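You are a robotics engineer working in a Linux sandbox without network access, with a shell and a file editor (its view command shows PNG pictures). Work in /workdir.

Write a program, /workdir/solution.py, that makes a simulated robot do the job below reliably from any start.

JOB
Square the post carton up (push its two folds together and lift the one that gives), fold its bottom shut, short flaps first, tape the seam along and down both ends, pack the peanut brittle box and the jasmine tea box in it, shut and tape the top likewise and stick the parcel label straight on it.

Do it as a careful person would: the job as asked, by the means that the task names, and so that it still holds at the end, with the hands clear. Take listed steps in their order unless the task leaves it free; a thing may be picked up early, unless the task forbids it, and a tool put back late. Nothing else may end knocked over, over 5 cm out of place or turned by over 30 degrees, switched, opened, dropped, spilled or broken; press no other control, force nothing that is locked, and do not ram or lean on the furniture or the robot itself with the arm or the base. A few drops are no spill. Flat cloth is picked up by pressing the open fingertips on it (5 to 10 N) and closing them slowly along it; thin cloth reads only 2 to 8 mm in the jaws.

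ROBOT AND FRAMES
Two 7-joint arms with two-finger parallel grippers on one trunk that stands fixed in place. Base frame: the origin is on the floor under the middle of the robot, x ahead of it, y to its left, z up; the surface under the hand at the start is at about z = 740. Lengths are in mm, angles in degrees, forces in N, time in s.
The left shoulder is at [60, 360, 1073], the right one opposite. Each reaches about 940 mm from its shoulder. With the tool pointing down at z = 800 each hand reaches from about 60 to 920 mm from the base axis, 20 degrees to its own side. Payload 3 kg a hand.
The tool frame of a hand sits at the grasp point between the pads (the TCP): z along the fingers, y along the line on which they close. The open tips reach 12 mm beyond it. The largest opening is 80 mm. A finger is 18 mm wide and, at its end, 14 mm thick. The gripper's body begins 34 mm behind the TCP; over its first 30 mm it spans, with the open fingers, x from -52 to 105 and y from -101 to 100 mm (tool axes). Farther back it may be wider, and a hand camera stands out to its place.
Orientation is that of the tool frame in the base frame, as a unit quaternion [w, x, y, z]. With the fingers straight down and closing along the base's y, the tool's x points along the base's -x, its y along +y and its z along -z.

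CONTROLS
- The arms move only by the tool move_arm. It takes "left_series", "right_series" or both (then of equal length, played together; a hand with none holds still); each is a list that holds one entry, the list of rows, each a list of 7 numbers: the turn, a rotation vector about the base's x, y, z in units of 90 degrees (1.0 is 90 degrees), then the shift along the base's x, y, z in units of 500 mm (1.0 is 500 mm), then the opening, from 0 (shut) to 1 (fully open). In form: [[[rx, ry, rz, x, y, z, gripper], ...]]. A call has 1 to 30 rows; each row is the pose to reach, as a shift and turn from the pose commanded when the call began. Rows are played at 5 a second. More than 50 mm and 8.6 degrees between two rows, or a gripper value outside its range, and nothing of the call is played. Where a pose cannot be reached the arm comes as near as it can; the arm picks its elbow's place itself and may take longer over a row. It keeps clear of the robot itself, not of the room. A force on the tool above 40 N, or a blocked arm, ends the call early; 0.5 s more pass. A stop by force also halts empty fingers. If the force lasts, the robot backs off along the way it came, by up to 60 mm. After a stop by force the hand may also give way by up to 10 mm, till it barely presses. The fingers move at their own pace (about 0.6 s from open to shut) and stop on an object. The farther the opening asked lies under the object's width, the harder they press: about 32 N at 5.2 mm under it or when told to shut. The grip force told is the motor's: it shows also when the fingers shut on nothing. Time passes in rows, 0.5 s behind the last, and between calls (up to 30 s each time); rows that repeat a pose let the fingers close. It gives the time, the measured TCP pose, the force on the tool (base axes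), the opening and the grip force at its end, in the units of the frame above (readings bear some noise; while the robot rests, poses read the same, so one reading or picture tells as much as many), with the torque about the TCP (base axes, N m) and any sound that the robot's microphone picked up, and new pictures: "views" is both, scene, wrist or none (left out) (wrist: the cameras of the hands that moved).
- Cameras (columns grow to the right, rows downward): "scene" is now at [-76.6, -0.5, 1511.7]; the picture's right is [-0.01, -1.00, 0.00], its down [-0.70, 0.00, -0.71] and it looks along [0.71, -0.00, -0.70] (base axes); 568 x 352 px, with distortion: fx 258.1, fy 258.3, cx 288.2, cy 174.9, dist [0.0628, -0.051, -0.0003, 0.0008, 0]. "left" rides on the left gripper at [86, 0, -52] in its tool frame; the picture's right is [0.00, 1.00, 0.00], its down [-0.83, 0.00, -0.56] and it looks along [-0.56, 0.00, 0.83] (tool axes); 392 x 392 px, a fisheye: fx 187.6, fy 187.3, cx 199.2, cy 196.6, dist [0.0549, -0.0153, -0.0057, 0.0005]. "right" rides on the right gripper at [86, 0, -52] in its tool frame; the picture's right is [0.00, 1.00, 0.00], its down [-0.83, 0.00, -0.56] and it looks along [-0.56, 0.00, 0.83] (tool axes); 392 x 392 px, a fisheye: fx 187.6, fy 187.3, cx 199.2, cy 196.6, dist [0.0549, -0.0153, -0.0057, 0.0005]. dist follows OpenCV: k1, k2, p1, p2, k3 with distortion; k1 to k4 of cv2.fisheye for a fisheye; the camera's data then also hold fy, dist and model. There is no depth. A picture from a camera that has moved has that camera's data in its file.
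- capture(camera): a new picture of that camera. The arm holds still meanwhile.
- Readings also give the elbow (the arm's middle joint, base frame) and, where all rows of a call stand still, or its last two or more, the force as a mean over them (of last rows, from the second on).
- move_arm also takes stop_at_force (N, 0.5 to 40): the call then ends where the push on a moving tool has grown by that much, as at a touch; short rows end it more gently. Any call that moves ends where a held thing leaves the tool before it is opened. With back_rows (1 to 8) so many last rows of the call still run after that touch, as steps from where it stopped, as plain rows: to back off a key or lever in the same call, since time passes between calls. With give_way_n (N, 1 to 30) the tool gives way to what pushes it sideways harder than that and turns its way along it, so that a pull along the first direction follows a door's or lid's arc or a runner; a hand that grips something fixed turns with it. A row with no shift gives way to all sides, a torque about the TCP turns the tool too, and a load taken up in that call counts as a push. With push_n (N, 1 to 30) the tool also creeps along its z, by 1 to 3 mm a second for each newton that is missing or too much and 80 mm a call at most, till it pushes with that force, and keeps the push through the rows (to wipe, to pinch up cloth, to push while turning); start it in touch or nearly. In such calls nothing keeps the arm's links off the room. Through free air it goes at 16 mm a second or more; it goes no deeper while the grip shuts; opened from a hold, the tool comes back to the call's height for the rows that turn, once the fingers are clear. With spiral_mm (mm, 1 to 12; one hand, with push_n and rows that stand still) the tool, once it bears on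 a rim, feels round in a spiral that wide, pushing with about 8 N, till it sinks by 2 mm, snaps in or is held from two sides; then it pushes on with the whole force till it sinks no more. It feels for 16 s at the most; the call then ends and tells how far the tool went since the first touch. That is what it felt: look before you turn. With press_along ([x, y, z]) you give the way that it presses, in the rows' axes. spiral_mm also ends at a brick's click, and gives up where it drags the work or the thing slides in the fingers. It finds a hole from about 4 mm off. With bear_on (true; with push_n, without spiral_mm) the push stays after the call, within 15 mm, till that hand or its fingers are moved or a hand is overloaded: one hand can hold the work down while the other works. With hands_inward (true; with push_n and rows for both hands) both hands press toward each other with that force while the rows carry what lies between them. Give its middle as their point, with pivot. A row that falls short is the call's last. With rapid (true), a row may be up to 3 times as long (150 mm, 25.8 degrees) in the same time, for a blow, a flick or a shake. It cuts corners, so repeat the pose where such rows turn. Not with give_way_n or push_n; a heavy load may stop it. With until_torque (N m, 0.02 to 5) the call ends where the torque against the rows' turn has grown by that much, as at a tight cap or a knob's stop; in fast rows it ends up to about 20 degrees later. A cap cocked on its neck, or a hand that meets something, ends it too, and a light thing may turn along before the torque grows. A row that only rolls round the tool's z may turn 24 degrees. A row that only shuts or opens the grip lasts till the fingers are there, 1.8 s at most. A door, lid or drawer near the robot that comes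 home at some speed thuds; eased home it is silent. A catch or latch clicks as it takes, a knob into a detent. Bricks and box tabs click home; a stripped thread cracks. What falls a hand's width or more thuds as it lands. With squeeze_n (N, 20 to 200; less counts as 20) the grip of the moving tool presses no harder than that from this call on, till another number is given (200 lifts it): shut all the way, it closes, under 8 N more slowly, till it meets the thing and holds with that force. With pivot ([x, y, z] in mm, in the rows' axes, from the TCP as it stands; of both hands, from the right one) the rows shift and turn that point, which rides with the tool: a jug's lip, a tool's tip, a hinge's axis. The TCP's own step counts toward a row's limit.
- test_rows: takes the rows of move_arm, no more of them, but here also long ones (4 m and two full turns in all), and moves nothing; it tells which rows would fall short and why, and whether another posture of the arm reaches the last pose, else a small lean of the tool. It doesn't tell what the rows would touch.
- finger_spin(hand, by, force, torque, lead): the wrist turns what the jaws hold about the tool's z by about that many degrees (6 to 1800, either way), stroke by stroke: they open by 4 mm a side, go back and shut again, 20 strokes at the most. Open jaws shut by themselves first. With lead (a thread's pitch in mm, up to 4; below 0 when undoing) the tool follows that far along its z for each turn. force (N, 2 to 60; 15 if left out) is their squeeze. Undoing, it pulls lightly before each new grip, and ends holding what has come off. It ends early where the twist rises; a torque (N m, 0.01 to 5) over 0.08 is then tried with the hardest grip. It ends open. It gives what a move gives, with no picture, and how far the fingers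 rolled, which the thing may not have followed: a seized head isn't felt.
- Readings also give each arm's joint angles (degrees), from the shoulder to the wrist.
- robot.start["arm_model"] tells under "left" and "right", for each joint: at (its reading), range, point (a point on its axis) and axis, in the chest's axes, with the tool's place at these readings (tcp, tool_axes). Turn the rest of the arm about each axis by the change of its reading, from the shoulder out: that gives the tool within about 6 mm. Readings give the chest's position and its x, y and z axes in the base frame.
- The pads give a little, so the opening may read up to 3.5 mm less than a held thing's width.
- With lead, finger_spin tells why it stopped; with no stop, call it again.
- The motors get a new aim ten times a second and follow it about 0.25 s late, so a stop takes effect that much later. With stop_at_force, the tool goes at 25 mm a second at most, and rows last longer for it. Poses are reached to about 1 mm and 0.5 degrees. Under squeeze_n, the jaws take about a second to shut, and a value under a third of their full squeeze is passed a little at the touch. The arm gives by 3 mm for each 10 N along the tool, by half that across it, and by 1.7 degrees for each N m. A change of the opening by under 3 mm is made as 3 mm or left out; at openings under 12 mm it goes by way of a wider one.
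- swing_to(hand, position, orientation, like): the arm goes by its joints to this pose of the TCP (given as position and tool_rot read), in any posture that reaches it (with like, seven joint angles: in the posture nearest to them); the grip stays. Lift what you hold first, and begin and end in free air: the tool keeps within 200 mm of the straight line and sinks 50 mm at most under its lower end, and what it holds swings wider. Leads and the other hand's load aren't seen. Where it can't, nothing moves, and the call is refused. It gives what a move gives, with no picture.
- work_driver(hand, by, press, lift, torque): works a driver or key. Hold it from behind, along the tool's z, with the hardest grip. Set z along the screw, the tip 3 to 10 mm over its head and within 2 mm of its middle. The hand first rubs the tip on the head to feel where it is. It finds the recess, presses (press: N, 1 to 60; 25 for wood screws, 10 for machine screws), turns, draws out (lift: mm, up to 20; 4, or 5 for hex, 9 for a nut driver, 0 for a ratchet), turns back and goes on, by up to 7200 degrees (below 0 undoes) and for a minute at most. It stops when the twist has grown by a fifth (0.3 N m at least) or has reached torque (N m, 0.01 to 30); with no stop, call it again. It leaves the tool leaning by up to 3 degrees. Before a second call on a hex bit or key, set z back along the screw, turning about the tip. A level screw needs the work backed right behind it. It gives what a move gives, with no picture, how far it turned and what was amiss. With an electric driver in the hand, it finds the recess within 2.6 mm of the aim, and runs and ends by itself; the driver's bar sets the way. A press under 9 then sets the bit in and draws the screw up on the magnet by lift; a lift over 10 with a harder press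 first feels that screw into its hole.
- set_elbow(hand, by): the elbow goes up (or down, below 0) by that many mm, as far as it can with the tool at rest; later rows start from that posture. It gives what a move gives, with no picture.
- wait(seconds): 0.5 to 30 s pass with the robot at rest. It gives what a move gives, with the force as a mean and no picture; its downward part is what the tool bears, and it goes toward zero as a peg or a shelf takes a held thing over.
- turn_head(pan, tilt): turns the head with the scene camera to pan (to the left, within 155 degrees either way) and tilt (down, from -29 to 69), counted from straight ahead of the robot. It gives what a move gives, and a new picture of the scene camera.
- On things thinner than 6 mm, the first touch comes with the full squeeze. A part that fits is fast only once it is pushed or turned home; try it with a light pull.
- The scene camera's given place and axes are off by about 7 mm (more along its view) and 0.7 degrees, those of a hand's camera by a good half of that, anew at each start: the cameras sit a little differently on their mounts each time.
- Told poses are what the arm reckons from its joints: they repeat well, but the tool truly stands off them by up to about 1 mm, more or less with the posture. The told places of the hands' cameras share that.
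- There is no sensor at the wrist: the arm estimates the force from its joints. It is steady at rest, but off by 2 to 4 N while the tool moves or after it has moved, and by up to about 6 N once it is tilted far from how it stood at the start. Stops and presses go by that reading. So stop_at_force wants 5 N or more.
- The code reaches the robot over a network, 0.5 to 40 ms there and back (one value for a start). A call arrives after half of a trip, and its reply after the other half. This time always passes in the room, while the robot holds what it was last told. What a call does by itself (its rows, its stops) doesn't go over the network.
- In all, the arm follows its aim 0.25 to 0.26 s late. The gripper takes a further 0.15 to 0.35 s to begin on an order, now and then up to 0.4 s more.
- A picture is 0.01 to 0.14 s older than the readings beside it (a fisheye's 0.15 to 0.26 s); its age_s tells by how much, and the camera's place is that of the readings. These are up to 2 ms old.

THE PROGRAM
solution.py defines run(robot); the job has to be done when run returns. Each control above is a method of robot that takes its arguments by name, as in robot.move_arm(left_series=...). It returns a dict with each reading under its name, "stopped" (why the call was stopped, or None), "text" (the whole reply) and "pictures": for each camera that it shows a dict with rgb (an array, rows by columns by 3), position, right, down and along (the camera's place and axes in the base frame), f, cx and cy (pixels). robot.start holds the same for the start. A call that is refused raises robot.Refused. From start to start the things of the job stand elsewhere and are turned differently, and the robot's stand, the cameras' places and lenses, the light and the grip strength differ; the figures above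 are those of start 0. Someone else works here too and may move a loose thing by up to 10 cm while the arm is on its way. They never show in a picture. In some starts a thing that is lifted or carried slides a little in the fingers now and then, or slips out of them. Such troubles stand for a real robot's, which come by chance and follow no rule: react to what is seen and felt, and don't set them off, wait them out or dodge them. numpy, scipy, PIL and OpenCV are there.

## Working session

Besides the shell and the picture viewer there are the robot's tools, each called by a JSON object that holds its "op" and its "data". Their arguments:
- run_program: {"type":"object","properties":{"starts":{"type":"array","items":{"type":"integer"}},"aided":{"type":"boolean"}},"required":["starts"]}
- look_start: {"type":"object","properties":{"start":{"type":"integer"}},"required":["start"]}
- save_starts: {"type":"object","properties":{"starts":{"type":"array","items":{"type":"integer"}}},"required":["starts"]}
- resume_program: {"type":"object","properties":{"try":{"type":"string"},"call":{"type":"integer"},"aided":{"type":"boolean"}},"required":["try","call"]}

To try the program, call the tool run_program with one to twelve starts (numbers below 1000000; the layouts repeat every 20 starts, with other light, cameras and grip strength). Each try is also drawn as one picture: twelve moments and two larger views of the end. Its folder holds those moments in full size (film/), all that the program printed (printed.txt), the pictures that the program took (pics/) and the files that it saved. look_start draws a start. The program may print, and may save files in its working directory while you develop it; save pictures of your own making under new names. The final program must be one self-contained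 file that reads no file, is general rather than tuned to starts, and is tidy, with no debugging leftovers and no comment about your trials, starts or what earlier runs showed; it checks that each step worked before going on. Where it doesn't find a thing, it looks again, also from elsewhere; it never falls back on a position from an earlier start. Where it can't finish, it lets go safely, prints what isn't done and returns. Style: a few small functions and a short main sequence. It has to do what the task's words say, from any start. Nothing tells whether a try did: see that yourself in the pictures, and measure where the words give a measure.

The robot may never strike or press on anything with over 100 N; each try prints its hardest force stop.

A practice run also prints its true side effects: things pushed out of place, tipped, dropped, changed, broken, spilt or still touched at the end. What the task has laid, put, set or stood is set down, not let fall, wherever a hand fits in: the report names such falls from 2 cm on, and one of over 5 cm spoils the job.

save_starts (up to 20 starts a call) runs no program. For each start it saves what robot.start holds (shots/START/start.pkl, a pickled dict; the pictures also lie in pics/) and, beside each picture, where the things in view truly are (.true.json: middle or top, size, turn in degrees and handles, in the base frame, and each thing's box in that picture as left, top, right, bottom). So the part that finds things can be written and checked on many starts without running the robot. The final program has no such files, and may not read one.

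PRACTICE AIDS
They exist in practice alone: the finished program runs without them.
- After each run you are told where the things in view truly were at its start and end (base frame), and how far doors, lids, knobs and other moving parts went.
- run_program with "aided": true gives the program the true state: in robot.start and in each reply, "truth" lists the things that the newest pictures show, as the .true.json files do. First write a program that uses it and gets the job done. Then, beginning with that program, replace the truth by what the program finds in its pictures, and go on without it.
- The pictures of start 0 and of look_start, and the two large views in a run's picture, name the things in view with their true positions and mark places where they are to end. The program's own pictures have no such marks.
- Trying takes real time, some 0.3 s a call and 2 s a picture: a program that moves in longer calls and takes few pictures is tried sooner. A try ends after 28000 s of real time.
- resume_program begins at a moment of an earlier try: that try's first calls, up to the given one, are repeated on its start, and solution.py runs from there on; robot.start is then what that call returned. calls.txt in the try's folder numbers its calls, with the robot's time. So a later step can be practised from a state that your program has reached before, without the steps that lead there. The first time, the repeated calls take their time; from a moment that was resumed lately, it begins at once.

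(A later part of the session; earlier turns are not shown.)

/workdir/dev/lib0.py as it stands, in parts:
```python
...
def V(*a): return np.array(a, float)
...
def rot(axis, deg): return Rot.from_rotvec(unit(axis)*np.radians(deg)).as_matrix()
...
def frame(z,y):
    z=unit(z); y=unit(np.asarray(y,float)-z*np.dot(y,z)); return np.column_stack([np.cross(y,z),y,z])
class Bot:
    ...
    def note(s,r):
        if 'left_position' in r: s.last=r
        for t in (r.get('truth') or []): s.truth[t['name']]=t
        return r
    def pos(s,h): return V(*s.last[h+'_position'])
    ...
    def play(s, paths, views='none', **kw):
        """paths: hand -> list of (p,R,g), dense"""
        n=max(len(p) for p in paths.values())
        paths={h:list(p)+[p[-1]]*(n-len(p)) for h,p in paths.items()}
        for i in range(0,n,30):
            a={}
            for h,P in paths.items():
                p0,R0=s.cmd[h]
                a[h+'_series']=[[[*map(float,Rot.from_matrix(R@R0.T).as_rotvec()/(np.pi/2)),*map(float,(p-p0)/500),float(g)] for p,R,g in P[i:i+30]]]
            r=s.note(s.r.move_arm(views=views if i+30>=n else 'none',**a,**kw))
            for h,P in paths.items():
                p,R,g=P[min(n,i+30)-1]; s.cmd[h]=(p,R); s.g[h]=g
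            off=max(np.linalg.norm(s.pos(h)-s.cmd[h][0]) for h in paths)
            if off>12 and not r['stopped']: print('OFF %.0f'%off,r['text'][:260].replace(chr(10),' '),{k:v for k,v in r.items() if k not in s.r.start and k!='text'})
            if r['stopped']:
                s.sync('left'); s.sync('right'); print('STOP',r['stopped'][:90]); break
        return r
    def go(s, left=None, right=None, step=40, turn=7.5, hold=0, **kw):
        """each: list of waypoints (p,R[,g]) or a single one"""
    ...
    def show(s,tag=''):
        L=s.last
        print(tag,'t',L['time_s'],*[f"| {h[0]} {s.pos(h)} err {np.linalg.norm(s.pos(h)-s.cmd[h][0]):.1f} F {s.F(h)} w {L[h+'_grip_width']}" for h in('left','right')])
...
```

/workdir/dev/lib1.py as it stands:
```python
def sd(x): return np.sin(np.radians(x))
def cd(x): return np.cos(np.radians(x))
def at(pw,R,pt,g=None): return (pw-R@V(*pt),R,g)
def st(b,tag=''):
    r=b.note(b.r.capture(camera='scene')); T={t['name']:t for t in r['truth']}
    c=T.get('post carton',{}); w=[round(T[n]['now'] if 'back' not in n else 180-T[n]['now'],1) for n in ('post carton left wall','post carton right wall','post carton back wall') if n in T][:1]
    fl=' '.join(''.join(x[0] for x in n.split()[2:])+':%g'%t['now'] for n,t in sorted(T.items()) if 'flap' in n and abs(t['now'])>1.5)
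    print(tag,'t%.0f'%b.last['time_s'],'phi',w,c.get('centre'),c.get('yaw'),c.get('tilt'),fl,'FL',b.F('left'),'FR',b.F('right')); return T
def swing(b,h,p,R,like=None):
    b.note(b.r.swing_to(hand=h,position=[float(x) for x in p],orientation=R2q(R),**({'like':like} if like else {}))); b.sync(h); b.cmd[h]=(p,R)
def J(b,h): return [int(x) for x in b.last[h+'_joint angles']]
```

{"op": "resume_program", "data": {"try": "021_start19", "call": 55, "aided": true}}

```text
start 19: the program ran to its end; ended at 111 s after 24 calls; force stops 0; side effects: none; picture: runs/024_start19/film.png
truly, at the start (base frame, mm): post carton middle [642.0, -225.0, 742.0], turned -90.0 degrees; peanut brittle box middle [614.0, 32.0, 758.0], turned -96.0 degrees; post carton inside top [597.0, -225.0, 818.0], turned -90.0 degrees; jasmine tea box middle [525.0, 179.0, 760.0], turned 162.0 degrees; parcel label middle [717.0, 30.0, 815.0], turned -90.0 degrees; post carton back bottom flap middle [553.0, -375.0, 751.0], turned to 0.0 degrees (shut 90.0, open 0.0); label feeder middle [743.0, 30.0, 777.0], turned -90.0 degrees; post carton front bottom flap middle [553.0, -225.0, 742.0], turned to 0.0 degrees (shut 90.0, open 0.0); post carton left bottom flap middle [557.0, -190.0, 748.0], turned to 0.0 degrees (shut 90.0, open 0.0); post carton back wall middle [642.0, -375.0, 751.0], turned to 178.0 degrees (shut 90.0, open 0.0); post carton left wall middle [642.0, -190.0, 748.0], turned to 2.0 degrees (shut 90.0, open 0.0); post carton back top flap middle [731.0, -375.0, 751.0], turned to 0.0 degrees (shut 90.0, open 0.0); post carton front top flap middle [731.0, -225.0, 742.0], turned to 0.0 degrees (shut 90.0, open 0.0); post carton left top flap middle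 [727.0, -190.0, 748.0], turned to 0.0 degrees (shut 90.0, open 0.0); red tape gun middle [651.0, -636.0, 769.0], turned 10.0 degrees
truly, at the end (base frame, mm): post carton middle [605.0, -346.0, 866.0], turned 0.0 degrees; peanut brittle box middle [614.0, 32.0, 758.0], turned -96.0 degrees; post carton inside top [605.0, -269.0, 911.0], turned 0.0 degrees; jasmine tea box middle [525.0, 179.0, 760.0], turned 162.0 degrees; parcel label middle [717.0, 30.0, 815.0], turned -90.0 degrees; post carton left bottom flap middle [518.0, -270.0, 946.0], turned to 30.6 degrees (shut 90.0, open 0.0); post carton right bottom flap middle [705.0, -268.0, 947.0], turned to 27.7 degrees (shut 90.0, open 0.0); post carton left wall middle [499.0, -268.0, 866.0], turned to 85.4 degrees (shut 90.0, open 0.0); post carton right wall middle [723.0, -270.0, 866.0], turned to 85.4 degrees (shut 90.0, open 0.0); post carton front bottom flap middle [605.0, -347.0, 955.0], turned to -1.5 degrees (shut 90.0, open 0.0); post carton back bottom flap middle [617.0, -192.0, 955.0], turned to -1.4 degrees (shut 90.0, open 0.0); post carton back wall middle [617.0, -193.0, 866.0], turned to 94.6 degrees (shut 90.0, open 0.0); post carton left top flap middle [499.0, -268.0, 782.0], turned to 0.0 degrees (shut 90.0, open 0.0); post carton right top flap middle [723.0, -270.0, 782.0], turned to 0.0 degrees (shut 90.0, open 0.0); leaflet middle [991.0, -300.0, 873.0], turned -90.0 degrees; post carton front top flap middle [605.0, -345.0, 778.0], turned to 0.7 degrees (shut 90.0, open 0.0)
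truly, parts that move: post carton back bottom flap turns from 90 (shut) to 0 (open) degrees: 0 at the start, -7.1 to 0 on the way, -1.4 at the end; post carton front bottom flap turns from 90 (shut) to 0 (open) degrees: 0 at the start, -7.7 to 0.1 on the way, -1.5 at the end; post carton left bottom flap turns from 90 (shut) to 0 (open) degrees: 0 at the start, 0 to 59.2 on the way, 30.6 at the end; post carton back wall turns from 90 (shut) to 0 (open) degrees: 178 at the start, 94.6 to 178 on the way, 94.6 at the end; post carton left wall turns from 90 (shut) to 0 (open) degrees: 2 at the start, 2 to 85.4 on the way, 85.4 at the end; post carton back top flap turns from 90 (shut) to 0 (open) degrees: 0 at the start, 0 to 0.6 on the way, 0.5 at the end; post carton front top flap turns from 90 (shut) to 0 (open) degrees: 0 at the start, 0 to 0.7 on the way, 0.7 at the end; post carton left top flap turns from 90 (shut) to 0 (open) degrees: 0 at the start, 0 to 0 on the way, 0 at the end
ow a turn about the tool's z of": [200.0, -80.0], "right joints allow a turn about the tool's z of": [0.0, -340.0]}
(37, 2) t92 phi [82.2] [595.0, -345.0, 866.0] -3.0 90 bbf:-7.1 fbf:-7.7 lbf:55.5 rbf:53.9 FL [ 2.4 -0.5 13.2] FR [ 0.  -2.5 15.2]
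STOP stopped in row 3 (left hand): the arm was blocked (hand on something outside); the command
back t93 phi [84.8] [599.0, -346.0, 866.0] -2.0 90 bbf:-2.8 fbf:-3.3 lbf:54.9 rbf:52 FL [-3.5  0.9  0.3] FR [ 2.3 -4.4  3.6]
OFF 45 time_s: 93.9 left_position: [483.7, -257.7, 953.4] left_tool_rot: [0.02, 0.675, 0.737, 0.006] left_wrist_force: [-2.2, 1.2, 2.0] left_moment: [-0.05, 0.05, 0.05] left_grip_width: 79.5 left_gripper_force: 0.0 left_joint angles: [46.3, 42.8, 13.5, 74.1, -11.7, 6 {'left hand out of reach, approached as far as the arm can': 'row 1 (row 1: the arm would meet the other arm; short by 5.0 mm and 1.0 degrees)', "left joints allow a turn about the tool's z of": [190.0, 0.0], "right joints allow a turn about the tool's z of": [0.0, -340.0], 'stops so far': 1}
-12 t94 phi [85.1] [600.0, -346.0, 866.0] -2.0 90 bbf:-1.9 fbf:-2.9 lbf:54.8 rbf:48.1 FL [-2.2  1.2  2. ] FR [ 2.2 -2.9  2.1]
OFF 49 time_s: 95.4 left_position: [485.5, -258.4, 948.0] left_tool_rot: [0.028, 0.674, 0.738, 0.01] left_wrist_force: [1.1, 1.9, 8.6] left_mean force: [1.19, 2.07, 8.71] left_moment: [-0.19, -0.38, -0.01] left_grip_width: 79.9 left_gripper_force: 0.1 left_joint angl {'left_mean force': [1.19, 2.07, 8.71], 'right_mean force': [-0.08, -4.09, 9.46], "left joints allow a turn about the tool's z of": [200.0, -160.0], "right joints allow a turn about the tool's z of": [0.0, -340.0], 'stops so far': 1}
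-22 t95 phi [85.1] [600.0, -346.0, 866.0] -2.0 90 bbf:-2.7 fbf:-3.7 lbf:59.2 rbf:53.8 FL [1.1 1.9 8.6] FR [ 0.1 -4.2  9.4]
OFF 44 time_s: 100.4 left_position: [445.4, -258.0, 1034.4] left_tool_rot: [0.019, 0.676, 0.737, 0.005] left_wrist_force: [2.4, -1.1, -1.0] left_mean force: [2.23, -1.15, -1.04] left_moment: [0.21, 0.49, -0.19] left_grip_width: 79.9 left_gripper_force: 0.1 left_joint {'left_mean force': [2.23, -1.15, -1.04], 'right_mean force': [0.56, -1.09, -0.31], "left joints allow a turn about the tool's z of": [200.0, -150.0], "right joints allow a turn about the tool's z of": [10.0, -330.0], 'stops so far': 1}
back t100 phi [85.4] [605.0, -346.0, 866.0] 0.0 90 lbf:30.6 rbf:27.7 FL [ 2.4 -1.1 -1. ] FR [ 0.6 -1.1 -0.5]
w t111 phi [85.4] [605.0, -346.0, 866.0] 0.0 90 lbf:30.6 rbf:27.7 FL [ 2.5 -1.1 -0.9] FR [ 0.6 -1.2 -0.4]
```

```bash
cd /workdir; python3 - <<'EOF'
import re
for l in open('runs/024_start19/printed.txt').read().split('\n')[:32]:
    if l.startswith('OFF'): print(l[:8], l[l.index('{'):][:330])
    elif not re.match(r'(left|right)_|time_s',l): print(l[:200])
EOF
```

```text
OFF 34 t {'left hand out of reach, approached as far as the arm can': 'row 12 (row 12: the arm would meet the other arm; short by 7.0 mm and 3.0 degrees)', "left joints allow a turn about the tool's z of": [210.0, -140.0], "right joints allow a turn about the tool's z of": [20.0, -320.0]}
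 t 79.8 | l [ 424.9 -245.7 1093.5] err 24.8 F [-1.7  0.9 -1.1] w 79.9 | r [ 777.4 -295.5 1095.6] err 33.8 F [0.9 0.7 1.5] w 79.9
left hand out of reach, approached as far as the arm can: row 12 (row 12: the arm would meet the other arm; short by 7.0 mm and 3.0 degrees)
OFF 12 t {'left hand out of reach, approached as far as the arm can': 'row 2 (row 2: the arm would meet the other arm; short by 13.0 mm and 5.0 degrees)', "left joints allow a turn about the tool's z of": [100.0, -20.0], "right joints allow a turn about the tool's z of": [10.0, -320.0]}
 t 81.0 | l [ 421.8 -257.8 1094.4] err 12.3 F [1.7 0.7 0.1] w 79.9 | r [ 799.2 -269.8 1094.8] err 0.4 F [ 0.2 -2.9 -0.8] w 79.9
OFF 12 t {"left joints allow a turn about the tool's z of": [210.0, -150.0], "right joints allow a turn about the tool's z of": [10.0, -330.0]}
0 t82 phi [78.5] [594.0, -345.0, 866.0] 0.0 90  FL [ 0.  -2.2 -1.6] FR [-0.9 -2.2  0.1]
 t 82.5 | l [ 426.7 -257.6  979.6] err 12.5 F [ 0.  -2.2 -1.6] w 79.9 | r [ 794.  -269.1  980.2] err 0.4 F [-0.9 -2.2  0.1] w 79.9
(10, 54) t86 phi [79.5] [593.0, -345.0, 866.0] -1.0 90 lbf:13.1 rbf:13.4 FL [-4.  -2.5 -0.9] FR [ 5.2 -2.2  2.2]
(20, 50) t88 phi [80.9] [594.0, -345.0, 866.0] -2.0 90 lbf:23.8 rbf:24.6 FL [-4.6 -0.3 -0.7] FR [ 7.  -0.4  4.2]
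OFF 12 t {'left_mean force': [-3.03, -2.27, 7.65], 'right_mean force': [3.22, 0.71, 8.44], "left joints allow a turn about the tool's z of": [200.0, -160.0], "right joints allow a turn about the tool's z of": [0.0, -340.0]}
(33, 36) t89 phi [82.0] [595.0, -345.0, 866.0] -2.0 90 bbf:-4.3 fbf:-3.9 lbf:41.4 rbf:43 FL [-3.1 -2.2  7.4] FR [3.3 0.7 8.3]
OFF 23 t {'right hand out of reach, approached as far as the arm can': 'row 2 (row 2: the arm would meet the other arm; short by 4.0 mm and 0.0 degrees)', "left joints allow a turn about the tool's z of": [190.0, 0.0], "right joints allow a turn about the tool's z of": [0.0, -340.0]}
(37, 15) t90 phi [82.1] [595.0, -345.0, 866.0] -3.0 90 bbf:-4.7 fbf:-5.2 lbf:47.1 rbf:45 FL [-0.9 -0.2  7.8] FR [ 2.  -0.6 10.7]
OFF 27 t {'left_mean force': [2.28, -0.61, 13.5], 'right_mean force': [-0.1, -2.43, 15.14], "left joints allow a turn about the tool's z of": [200.0, -80.0], "right joints allow a turn about the tool's z of": [0.0, -340.0]}
(37, 2) t92 phi [82.2] [595.0, -345.0, 866.0] -3.0 90 bbf:-7.1 fbf:-7.7 lbf:55.5 rbf:53.9 FL [ 2.4 -0.5 13.2] FR [ 0.  -2.5 15.2]
STOP stopped in row 3 (left hand): the arm was blocked (hand on something outside); the command
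back t93 phi [84.8] [599.0, -346.0, 866.0] -2.0 90 bbf:-2.8 fbf:-3.3 lbf:54.9 rbf:52 FL [-3.5  0.9  0.3] FR [ 2.3 -4.4  3.6]
OFF 45 t {'left hand out of reach, approached as far as the arm can': 'row 1 (row 1: the arm would meet the other arm; short by 5.0 mm and 1.0 degrees)', "left joints allow a turn about the tool's z of": [190.0, 0.0], "right joints allow a turn about the tool's z of": [0.0, -340.0], 'stops so far': 1}
-12 t94 phi [85.1] [600.0, -346.0, 866.0] -2.0 90 bbf:-1.9 fbf:-2.9 lbf:54.8 rbf:48.1 FL [-2.2  1.2  2. ] FR [ 2.2 -2.9  2.1]
OFF 49 t {'left_mean force': [1.19, 2.07, 8.71], 'right_mean force': [-0.08, -4.09, 9.46], "left joints allow a turn about the tool's z of": [200.0, -160.0], "right joints allow a turn about the tool's z of": [0.0, -340.0], 'stops so far': 1}
```

```bash
cd /workdir; ls -t pics | head -30; for r in runs/00[5-9]_start19; do echo $r $(ls $r/pics/*.png | wc -l); grep -c gun $r/solution.py; done
```

```text
a.png
runs/005_start19 12
1
runs/006_start19 13
1
runs/007_start19 15
1
runs/008_start19 9
1
runs/009_start19 21
1
```

```bash
cd /workdir; sed -n '/^def run/,$p' runs/009_start19/solution.py | head -50; for r in 005 006 007 008 009 010 011; do echo $r; sed -n '/^def run/,$p' runs/${r}_start19/solution.py | grep -c gunpose; done; ls runs/005_start19/pics/*.png runs/007_start19/pics/*.png| tr '\n' ' '
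```

```text
def run(robot):
    b=Bot(robot)
    for ll,lr in[(0,0),(-.05,-.1),(.1,-.1)]:
        g=b.truth['post carton']; c=V(*g['centre']); c[2]=740
        a=np.radians(g['yaw']+90); fw=V(np.cos(a),np.sin(a),0); lt=np.cross(Z,fw)
        RL=frame(-Z-lt*ll,fw); RR=frame(-Z+lt*lr,fw)
        pl=c+lt*(110+13)-fw*40+Z*13.5; pr=c-lt*(260+16)-fw*40+Z*13.5
        b.go(left=(pl+Z*50,RL,0),right=(pr+Z*50,RR,0))
        b.go(left=(pl,RL),right=(pr,RR),step=20,hold=1)
        b.go(right=(pr+lt*40,RR),step=3,stop_at_force=7)
        p0=b.cmd['right'][0]; q0=b.cmd['left'][0]
        for d,h in[(3,0),(4,5),(6,10),(9,10),(12,10)]:
            b.go(right=(p0+lt*d+Z*h,RR),left=(q0-lt*d,RL),step=3,hold=2); A=ang(b); print(ll,lr,d,h,b.F('left'),b.F('right'),b.pos('left')-b.pos('right'),A)
            if A[0] and 5<A[0][0]<170: break
        b.go(right=(p0,RR),left=(q0,RL),step=3)
        b.go(right=(p0-lt*10,RR),left=(q0+lt*5,RL),step=3)
        b.go(right=(p0-lt*10+Z*50,RR),left=(q0+lt*5+Z*50,RL)); tr(b)
005
0
006
0
007
0
008
0
009
0
010
0
011
0
runs/005_start19/pics/000_left.png runs/005_start19/pics/000_right.png runs/005_start19/pics/000_scene.png runs/005_start19/pics/002_right.png runs/005_start19/pics/004_right.png runs/005_start19/pics/008_right.png runs/005_start19/pics/010_right.png runs/005_start19/pics/013_right.png runs/005_start19/pics/017_right.png runs/005_start19/pics/020_right.png runs/005_start19/pics/025_right.png runs/005_start19/pics/029_right.png runs/007_start19/pics/000_left.png runs/007_start19/pics/000_right.png runs/007_start19/pics/000_scene.png runs/007_start19/pics/002_left.png runs/007_start19/pics/005_left.png runs/007_start19/pics/008_left.png runs/007_start19/pics/010_left.png runs/007_start19/pics/015_scene.png runs/007_start19/pics/017_scene.png runs/007_start19/pics/019_scene.png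 runs/007_start19/pics/021_scene.png runs/007_start19/pics/023_scene.png runs/007_start19/pics/024_left.png runs/007_start19/pics/026_scene.png runs/007_start19/pics/029_scene.png 
```

```bash
cd /workdir/dev; python3 - <<'EOF'
s=open('lib0.py').read()
i=s.index("            off=max("); j=s.index("            if r['stopped']:\n")
s=s[:i]+"""            short=[v for k,v in r.items() if 'out of reach' in k]
            if short and not r['stopped']: r['stopped']='SHORT '+short[0]
"""+s[j:]
s=s.replace("r['stopped'][:90]","r['stopped'][:110]")
open('lib0.py','w').write(s)
EOF
cat > t5.py <<'EOF'
def run(robot):
    b=Bot(robot); W=V(608.5,-269.5,0); ax=X
    R=frame(-Z,X)
    b.go(left=(V(450,200,1100),b.cmd['left'][1]))
    for s,deep in((-1,-22),(1,-34)):
        P=lambda u,z: at(W+ax*s*(111.5-u)+Z*(913+z),R,(0,-s*47,12),1)
        b.go(right=[(b.cmd['right'][0]*V(1,1,0)+Z*1080,R),P(0,150)]); b.go(right=P(0,84),step=20)
        b.go(right=P(0,65),step=3,stop_at_force=6); b.show(); h=b.pos('right')[2]-12-913
        arc=lambda a: P(75*sd(a),75*cd(a)+h-75-2)
        for a0,a1 in((0,10),(10,25),(25,45)):
            b.go(right=[arc(a) for a in np.linspace(a0,a1,5)],hold=2); st(b,a1)
        b.go(right=[P(42,40),P(31,18),P(30,2)],step=5,hold=2); st(b,'flat')
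        if s<0: b.go(right=P(30,70),step=6,hold=2); st(b,'up')
        b.go(right=P(30,deep),step=5,hold=5); st(b,deep)
        b.go(right=P(30,90),step=8,hold=2); st(b,'up')
    b.note(robot.wait(seconds=10)); st(b,'w')
EOF
cat lib0.py lib1.py t5.py > ../solution.py
```

```text
(no output)
```

{"op": "resume_program", "data": {"try": "021_start19", "call": 55, "aided": true}}

```text
start 19: the program ran to its end; ended at 135 s after 35 calls; force stops 3, the hardest at 44 N; side effects: none; picture: runs/025_start19/film.png
truly, at the start (base frame, mm): post carton middle [642.0, -225.0, 742.0], turned -90.0 degrees; peanut brittle box middle [614.0, 32.0, 758.0], turned -96.0 degrees; post carton inside top [597.0, -225.0, 818.0], turned -90.0 degrees; jasmine tea box middle [525.0, 179.0, 760.0], turned 162.0 degrees; parcel label middle [717.0, 30.0, 815.0], turned -90.0 degrees; post carton back bottom flap middle [553.0, -375.0, 751.0], turned to 0.0 degrees (shut 90.0, open 0.0); label feeder middle [743.0, 30.0, 777.0], turned -90.0 degrees; post carton front bottom flap middle [553.0, -225.0, 742.0], turned to 0.0 degrees (shut 90.0, open 0.0); post carton left bottom flap middle [557.0, -190.0, 748.0], turned to 0.0 degrees (shut 90.0, open 0.0); post carton back wall middle [642.0, -375.0, 751.0], turned to 178.0 degrees (shut 90.0, open 0.0); post carton left wall middle [642.0, -190.0, 748.0], turned to 2.0 degrees (shut 90.0, open 0.0); post carton back top flap middle [731.0, -375.0, 751.0], turned to 0.0 degrees (shut 90.0, open 0.0); post carton front top flap middle [731.0, -225.0, 742.0], turned to 0.0 degrees (shut 90.0, open 0.0); post carton left top flap middle [727.0, -190.0, 748.0], turned to 0.0 degrees (shut 90.0, open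 0.0); red tape gun middle [651.0, -636.0, 769.0], turned 10.0 degrees
truly, at the end (base frame, mm): post carton middle [529.0, -356.0, 866.0], turned -7.0 degrees; peanut brittle box middle [614.0, 32.0, 758.0], turned -96.0 degrees; post carton inside top [538.0, -280.0, 911.0], turned -7.0 degrees; jasmine tea box middle [525.0, 179.0, 760.0], turned 162.0 degrees; parcel label middle [717.0, 30.0, 815.0], turned -90.0 degrees; post carton right bottom flap middle [652.0, -293.0, 951.0], turned to -0.6 degrees (shut 90.0, open 0.0); post carton right wall middle [651.0, -293.0, 866.0], turned to 88.2 degrees (shut 90.0, open 0.0); post carton back bottom flap middle [551.0, -208.0, 955.0], turned to 5.6 degrees (shut 90.0, open 0.0); post carton front bottom flap middle [529.0, -357.0, 955.0], turned to -1.3 degrees (shut 90.0, open 0.0); post carton back wall middle [551.0, -204.0, 866.0], turned to 91.8 degrees (shut 90.0, open 0.0); post carton right top flap middle [651.0, -293.0, 782.0], turned to 0.0 degrees (shut 90.0, open 0.0); post carton left bottom flap middle [458.0, -271.0, 938.0], turned to 50.2 degrees (shut 90.0, open 0.0); post carton back top flap middle [551.0, -205.0, 778.0], turned to 1.3 degrees (shut 90.0, open 0.0); leaflet middle [991.0, -300.0, 873.0], turned -90.0 degrees; post carton front top flap middle [529.0, -356.0, 778.0], turned to 0.1 degrees (shut 90.0, open 0.0); post carton left wall middle [429.0, -267.0, 866.0], turned to 88.2 degrees (shut 90.0, open 0.0)
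truly, parts that move: post carton back bottom flap turns from 90 (shut) to 0 (open) degrees: 0 at the start, -0.1 to 5.9 on the way, 5.6 at the end; post carton front bottom flap turns from 90 (shut) to 0 (open) degrees: 0 at the start, -3.5 to 0.1 on the way, -1.3 at the end; post carton left bottom flap turns from 90 (shut) to 0 (open) degrees: 0 at the start, 0 to 94.8 on the way, 50.2 at the end; post carton back wall turns from 90 (shut) to 0 (open) degrees: 178 at the start, 91.4 to 178 on the way, 91.8 at the end; post carton left wall turns from 90 (shut) to 0 (open) degrees: 2 at the start, 2 to 88.6 on the way, 88.2 at the end; post carton back top flap turns from 90 (shut) to 0 (open) degrees: 0 at the start, 0 to 1.8 on the way, 1.3 at the end; post carton front top flap turns from 90 (shut) to 0 (open) degrees: 0 at the start, -0.6 to 1.7 on the way, 0.1 at the end; post carton left top flap turns from 90 (shut) to 0 (open) degrees: 0 at the start, 0 to 0 on the way, 0 at the end
STOP stopped in row 6 (right hand): the force on the tool changed by as much as was asked; the commanded pose now l
 t 85.7 | l [ 449.5  199.5 1100.2] err 0.0 F [-0.5  1.4 -2.4] w 32.2 | r [ 449.7 -269.1 1001.8] err 0.0 F [ 0.4 -1.3  2.8] w 79.9
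10 t88 phi [79.4] [596.0, -344.0, 866.0] 0.0 90 lbf:9.6 FL [-1.1  1.1 -2.6] FR [ 0.  -0.8  7. ]
25 t90 phi [80.2] [600.0, -343.0, 866.0] 0.0 90 lbf:22.4 FL [-1.3  1.5 -2.3] FR [-1.2 -1.   6.3]
45 t92 phi [82.7] [600.0, -347.0, 866.0] -3.0 90 btf:1.8 fbf:-3.5 lbf:42.7 FL [-1.   2.1 -1.9] FR [ 1.4 -1.1  8.3]
flat t95 phi [87.4] [563.0, -351.0, 890.0] -7.0 91 lbf:94.8 FL [-0.5  2.  -1.2] FR [ 1.  -1.7 16.8]
up t98 phi [87.0] [564.0, -358.0, 866.0] -12.0 90 lbf:48.9 FL [-0.3  1.9 -0.7] FR [ 1.9 -1.1 -0.4]
STOP stopped in row 20 (right hand): the force on the tool passed its limit at 43 N (the readings are from after th
-22 t103 phi [87.4] [552.0, -356.0, 866.0] -9.0 90 bbf:5.9 lbf:92 FL [ 0.4 -1.7 -3.7] FR [1.  0.8 6.4]
up t106 phi [86.9] [554.0, -357.0, 866.0] -9.0 90 bbf:5.6 lbf:50.4 FL [ 0.8 -1.  -3.4] FR [-0.8 -0.7  2.3]
 t 111.7 | l [ 449.6  199.5 1100.2] err 0.4 F [-0.8  0.1 -3.7] w 32.2 | r [ 766.9 -270.   988.1] err 2.0 F [ 1.4 -0.7  0.8] w 79.9
10 t114 phi [86.9] [554.0, -357.0, 866.0] -9.0 90 bbf:5.6 lbf:50.4 FL [-0.7  0.  -3.9] FR [ 2.5 -1.5  0.2]
25 t116 phi [86.9] [544.0, -357.0, 866.0] -8.0 90 bbf:5.6 lbf:50.3 rbf:2 FL [ 0.9 -1.  -4.3] FR [ 2.5 -2.8  0.8]
45 t118 phi [88.6] [528.0, -357.0, 866.0] -7.0 90 bbf:5.6 ftf:1.7 lbf:50.3 rbf:2.4 FL [ 0.7 -1.5 -3.9] FR [ 6.3 -1.1 15.3]
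STOP stopped in row 7 (right hand): the force on the tool passed its limit at 40 N (the readings are from after the
flat t119 phi [88.4] [528.0, -357.0, 866.0] -7.0 90 bbf:5.6 lbf:50.2 FL [-0.1 -0.2 -3.2] FR [-0.6 -0.1  0.8]
STOP stopped in row 7 (right hand): the force on the tool passed its limit at 44 N (the readings are from after the
-34 t121 phi [88.2] [529.0, -356.0, 866.0] -7.0 90 bbf:5.6 lbf:50.2 FL [ 0.6  1.7 -4.5] FR [ 0.9 -0.9  1.1]
up t124 phi [88.2] [529.0, -356.0, 866.0] -7.0 90 bbf:5.6 lbf:50.2 FL [ 0.5  0.4 -4.4] FR [ 1.2 -2.   0.5]
w t134 phi [88.2] [529.0, -356.0, 866.0] -7.0 90 bbf:5.6 lbf:50.2 FL [ 0.5  0.4 -4.5] FR [ 1.1 -1.9  0.5]
```

```bash
cd /workdir/dev; cat > fl.py <<'EOF'
def carton(T):
    """centre (z=0), long axis, phi from truth"""
    g=T['post carton']; w=[T[n]['now'] for n in('post carton left wall','post carton right wall') if n in T][0]
    ax=rot(Z,g['yaw'])@X; c=V(*g['centre'])*V(1,1,0)
    o=[V(*t['centre'])*V(1,1,0) for n,t in T.items() if n.startswith('post carton back') ][0]
    sg=np.sign((o-c)@np.cross(Z,ax))
    return c+(rot(Z,sg*w)@ax)*75+np.cross(Z,ax)*sg*1.75,ax if ax[0]>0 else -ax,w
def shorts(b,hz,top=90):
    for s in(-1,1):
        W,ax,w=carton(st(b,'s')); lt=np.cross(Z,ax); R=rot(ax,20)@frame(-Z,ax)
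        P=lambda u,z: at(W+ax*s*(111.5-u)+lt*10+Z*(hz+z),R,(-9,-s*47,12),1)
        p=b.cmd['right'][0].copy(); p[2]=hz+170
        b.go(right=[(p,b.cmd['right'][1]),P(0,150)]); b.go(right=P(0,84),step=20)
        b.go(right=P(0,65),step=3,stop_at_force=6); h=b.pos('right')[2]-P(0,0)[0][2]; print(h)
        arc=lambda a: P(75*sd(a),75*cd(a)+(h-77)*cd(a)+1.5*sd(a))
        b.go(right=[arc(a) for a in np.linspace(0,top,16)],hold=2); st(b,top)
        b.go(right=[arc(a) for a in np.linspace(top,40,6)]+[P(45,120)],hold=2)
def longs(b,hz,stages):
    W,ax,w=carton(st(b,'l')); lt=np.cross(Z,ax)
    def P(h,a,out=0):
        s=1 if h=='left' else -1; n=lt*s; R=frame(-Z-n,np.cross(n,Z))
        r=66 if a<45 else 48; e=-9 if a<45 else 9
        return at(W+n*(76.75-r*sd(a)+(1.75+out)*cd(a))+Z*(hz+r*cd(a)+(1.75+out)*sd(a)),R,(e,0,12),0)
    up=lambda p:(p[0]+Z*110,p[1],0)
    b.go(right=up(P('right',0,30))); b.go(left=up(P('left',0,30)))
    b.go(left=P('left',0,15),right=P('right',0,15),step=25)
    a0=0
    for a1 in stages:
        A=np.linspace(a0,a1,max(2,int((a1-a0)/5))+1); a0=a1
        if b.go(left=[P('left',a) for a in A],right=[P('right',a) for a in A],hold=2,step=6)['stopped']: st(b,'stop'); break
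        st(b,a1)
EOF
cat > t5.py <<'EOF'
def run(robot):
    b=Bot(robot)
    b.go(left=(V(450,200,1100),b.cmd['left'][1]))
    shorts(b,913,93)
    longs(b,917,(10,20,35,50,70,90))
EOF
cat lib0.py lib1.py fl.py t5.py > ../solution.py
```

```text
(no output)
```

{"op": "resume_program", "data": {"try": "021_start19", "call": 55, "aided": true}}

```text
start 19: the program ran to its end; ended at 112 s after 21 calls; force stops 0; side effects: none; picture: runs/026_start19/film.png
truly, at the start (base frame, mm): post carton middle [642.0, -225.0, 742.0], turned -90.0 degrees; peanut brittle box middle [614.0, 32.0, 758.0], turned -96.0 degrees; post carton inside top [597.0, -225.0, 818.0], turned -90.0 degrees; jasmine tea box middle [525.0, 179.0, 760.0], turned 162.0 degrees; parcel label middle [717.0, 30.0, 815.0], turned -90.0 degrees; post carton back bottom flap middle [553.0, -375.0, 751.0], turned to 0.0 degrees (shut 90.0, open 0.0); label feeder middle [743.0, 30.0, 777.0], turned -90.0 degrees; post carton front bottom flap middle [553.0, -225.0, 742.0], turned to 0.0 degrees (shut 90.0, open 0.0); post carton left bottom flap middle [557.0, -190.0, 748.0], turned to 0.0 degrees (shut 90.0, open 0.0); post carton back wall middle [642.0, -375.0, 751.0], turned to 178.0 degrees (shut 90.0, open 0.0); post carton left wall middle [642.0, -190.0, 748.0], turned to 2.0 degrees (shut 90.0, open 0.0); post carton back top flap middle [731.0, -375.0, 751.0], turned to 0.0 degrees (shut 90.0, open 0.0); post carton front top flap middle [731.0, -225.0, 742.0], turned to 0.0 degrees (shut 90.0, open 0.0); post carton left top flap middle [727.0, -190.0, 748.0], turned to 0.0 degrees (shut 90.0, open 0.0); red tape gun middle [651.0, -636.0, 769.0], turned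 10.0 degrees
truly, at the end (base frame, mm): post carton middle [600.0, -348.0, 866.0], turned -4.0 degrees; peanut brittle box middle [614.0, 32.0, 758.0], turned -96.0 degrees; post carton inside top [606.0, -271.0, 911.0], turned -4.0 degrees; jasmine tea box middle [525.0, 179.0, 760.0], turned 162.0 degrees; parcel label middle [717.0, 30.0, 815.0], turned -90.0 degrees; post carton right bottom flap middle [693.0, -276.0, 939.0], turned to 48.0 degrees (shut 90.0, open 0.0); post carton back bottom flap middle [618.0, -195.0, 955.0], turned to -0.2 degrees (shut 90.0, open 0.0); post carton front bottom flap middle [600.0, -349.0, 955.0], turned to -1.5 degrees (shut 90.0, open 0.0); post carton left bottom flap middle [526.0, -267.0, 939.0], turned to 47.8 degrees (shut 90.0, open 0.0); post carton right wall middle [721.0, -279.0, 866.0], turned to 87.2 degrees (shut 90.0, open 0.0); post carton back wall middle [618.0, -195.0, 866.0], turned to 92.8 degrees (shut 90.0, open 0.0); post carton left wall middle [498.0, -263.0, 866.0], turned to 87.2 degrees (shut 90.0, open 0.0); post carton right top flap middle [721.0, -279.0, 782.0], turned to 0.0 degrees (shut 90.0, open 0.0); post carton front top flap middle [600.0, -347.0, 778.0], turned to 1.3 degrees (shut 90.0, open 0.0); post carton back top flap middle [618.0, -195.0, 778.0], turned to 0.3 degrees (shut 90.0, open 0.0); post carton left top flap middle [498.0, -263.0, 782.0], turned to 0.0 degrees (shut 90.0, open 0.0)
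truly, parts that move: post carton back bottom flap turns from 90 (shut) to 0 (open) degrees: 0 at the start, -0.2 to 0 on the way, -0.2 at the end; post carton front bottom flap turns from 90 (shut) to 0 (open) degrees: 0 at the start, -1.5 to 0.1 on the way, -1.5 at the end; post carton left bottom flap turns from 90 (shut) to 0 (open) degrees: 0 at the start, 0 to 94.2 on the way, 47.8 at the end; post carton back wall turns from 90 (shut) to 0 (open) degrees: 178 at the start, 92.5 to 178 on the way, 92.8 at the end; post carton left wall turns from 90 (shut) to 0 (open) degrees: 2 at the start, 2 to 87.5 on the way, 87.2 at the end; post carton back top flap turns from 90 (shut) to 0 (open) degrees: 0 at the start, 0 to 1.8 on the way, 0.3 at the end; post carton front top flap turns from 90 (shut) to 0 (open) degrees: 0 at the start, 0 to 1.4 on the way, 1.3 at the end; post carton left top flap turns from 90 (shut) to 0 (open) degrees: 0 at the start, 0 to 0 on the way, 0 at the end
s t78 phi [78.5] [594.0, -345.0, 866.0] 0.0 90  FL [ 0.6  1.4 -3.9] FR [ 2.  -0.6 -0.1]
STOP stopped in row 6 (right hand): the force on the tool changed by as much as was asked; the commanded pose now l
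76.54550726063803
93 t88 phi [87.5] [599.0, -344.0, 866.0] -4.0 90 btf:1.8 lbf:94.2 FL [-0.6  0.3 -2.4] FR [ 0.8 -0.8  3.1]
s t91 phi [86.9] [598.0, -345.0, 866.0] -4.0 90 lbf:47.9 FL [ 0.7  0.5 -3.5] FR [ 0.  -1.  -0.2]
STOP stopped in row 6 (right hand): the force on the tool changed by as much as was asked; the commanded pose now l
76.3455072606381
93 t100 phi [87.4] [600.0, -347.0, 866.0] -4.0 90 lbf:47.8 rbf:94.3 FL [-0.3  0.5 -2.4] FR [ 0.4 -0.8  1.5]
l t103 phi [87.2] [600.0, -348.0, 866.0] -4.0 90 lbf:47.8 rbf:48 FL [-0.3  0.8 -3.2] FR [ 0.1 -1.  -0.1]
STOP SHORT row 9 (row 9: joint 7 at its end (1 is at the shoulder); short by 6.0 mm and 6.0 degrees)
STOP SHORT row 1 (row 1: joint 7 at its end (1 is at the shoulder); short by 8.0 mm and 7.0 degrees)
STOP SHORT row 1 (row 1: joint 7 at its end (1 is at the shoulder); short by 6.0 mm and 6.0 degrees)
stop t112 phi [87.2] [600.0, -348.0, 866.0] -4.0 90 lbf:47.8 rbf:48 FL [ 2.1  0.5 -1.6] FR [-1.8 -0.6  0.8]
```

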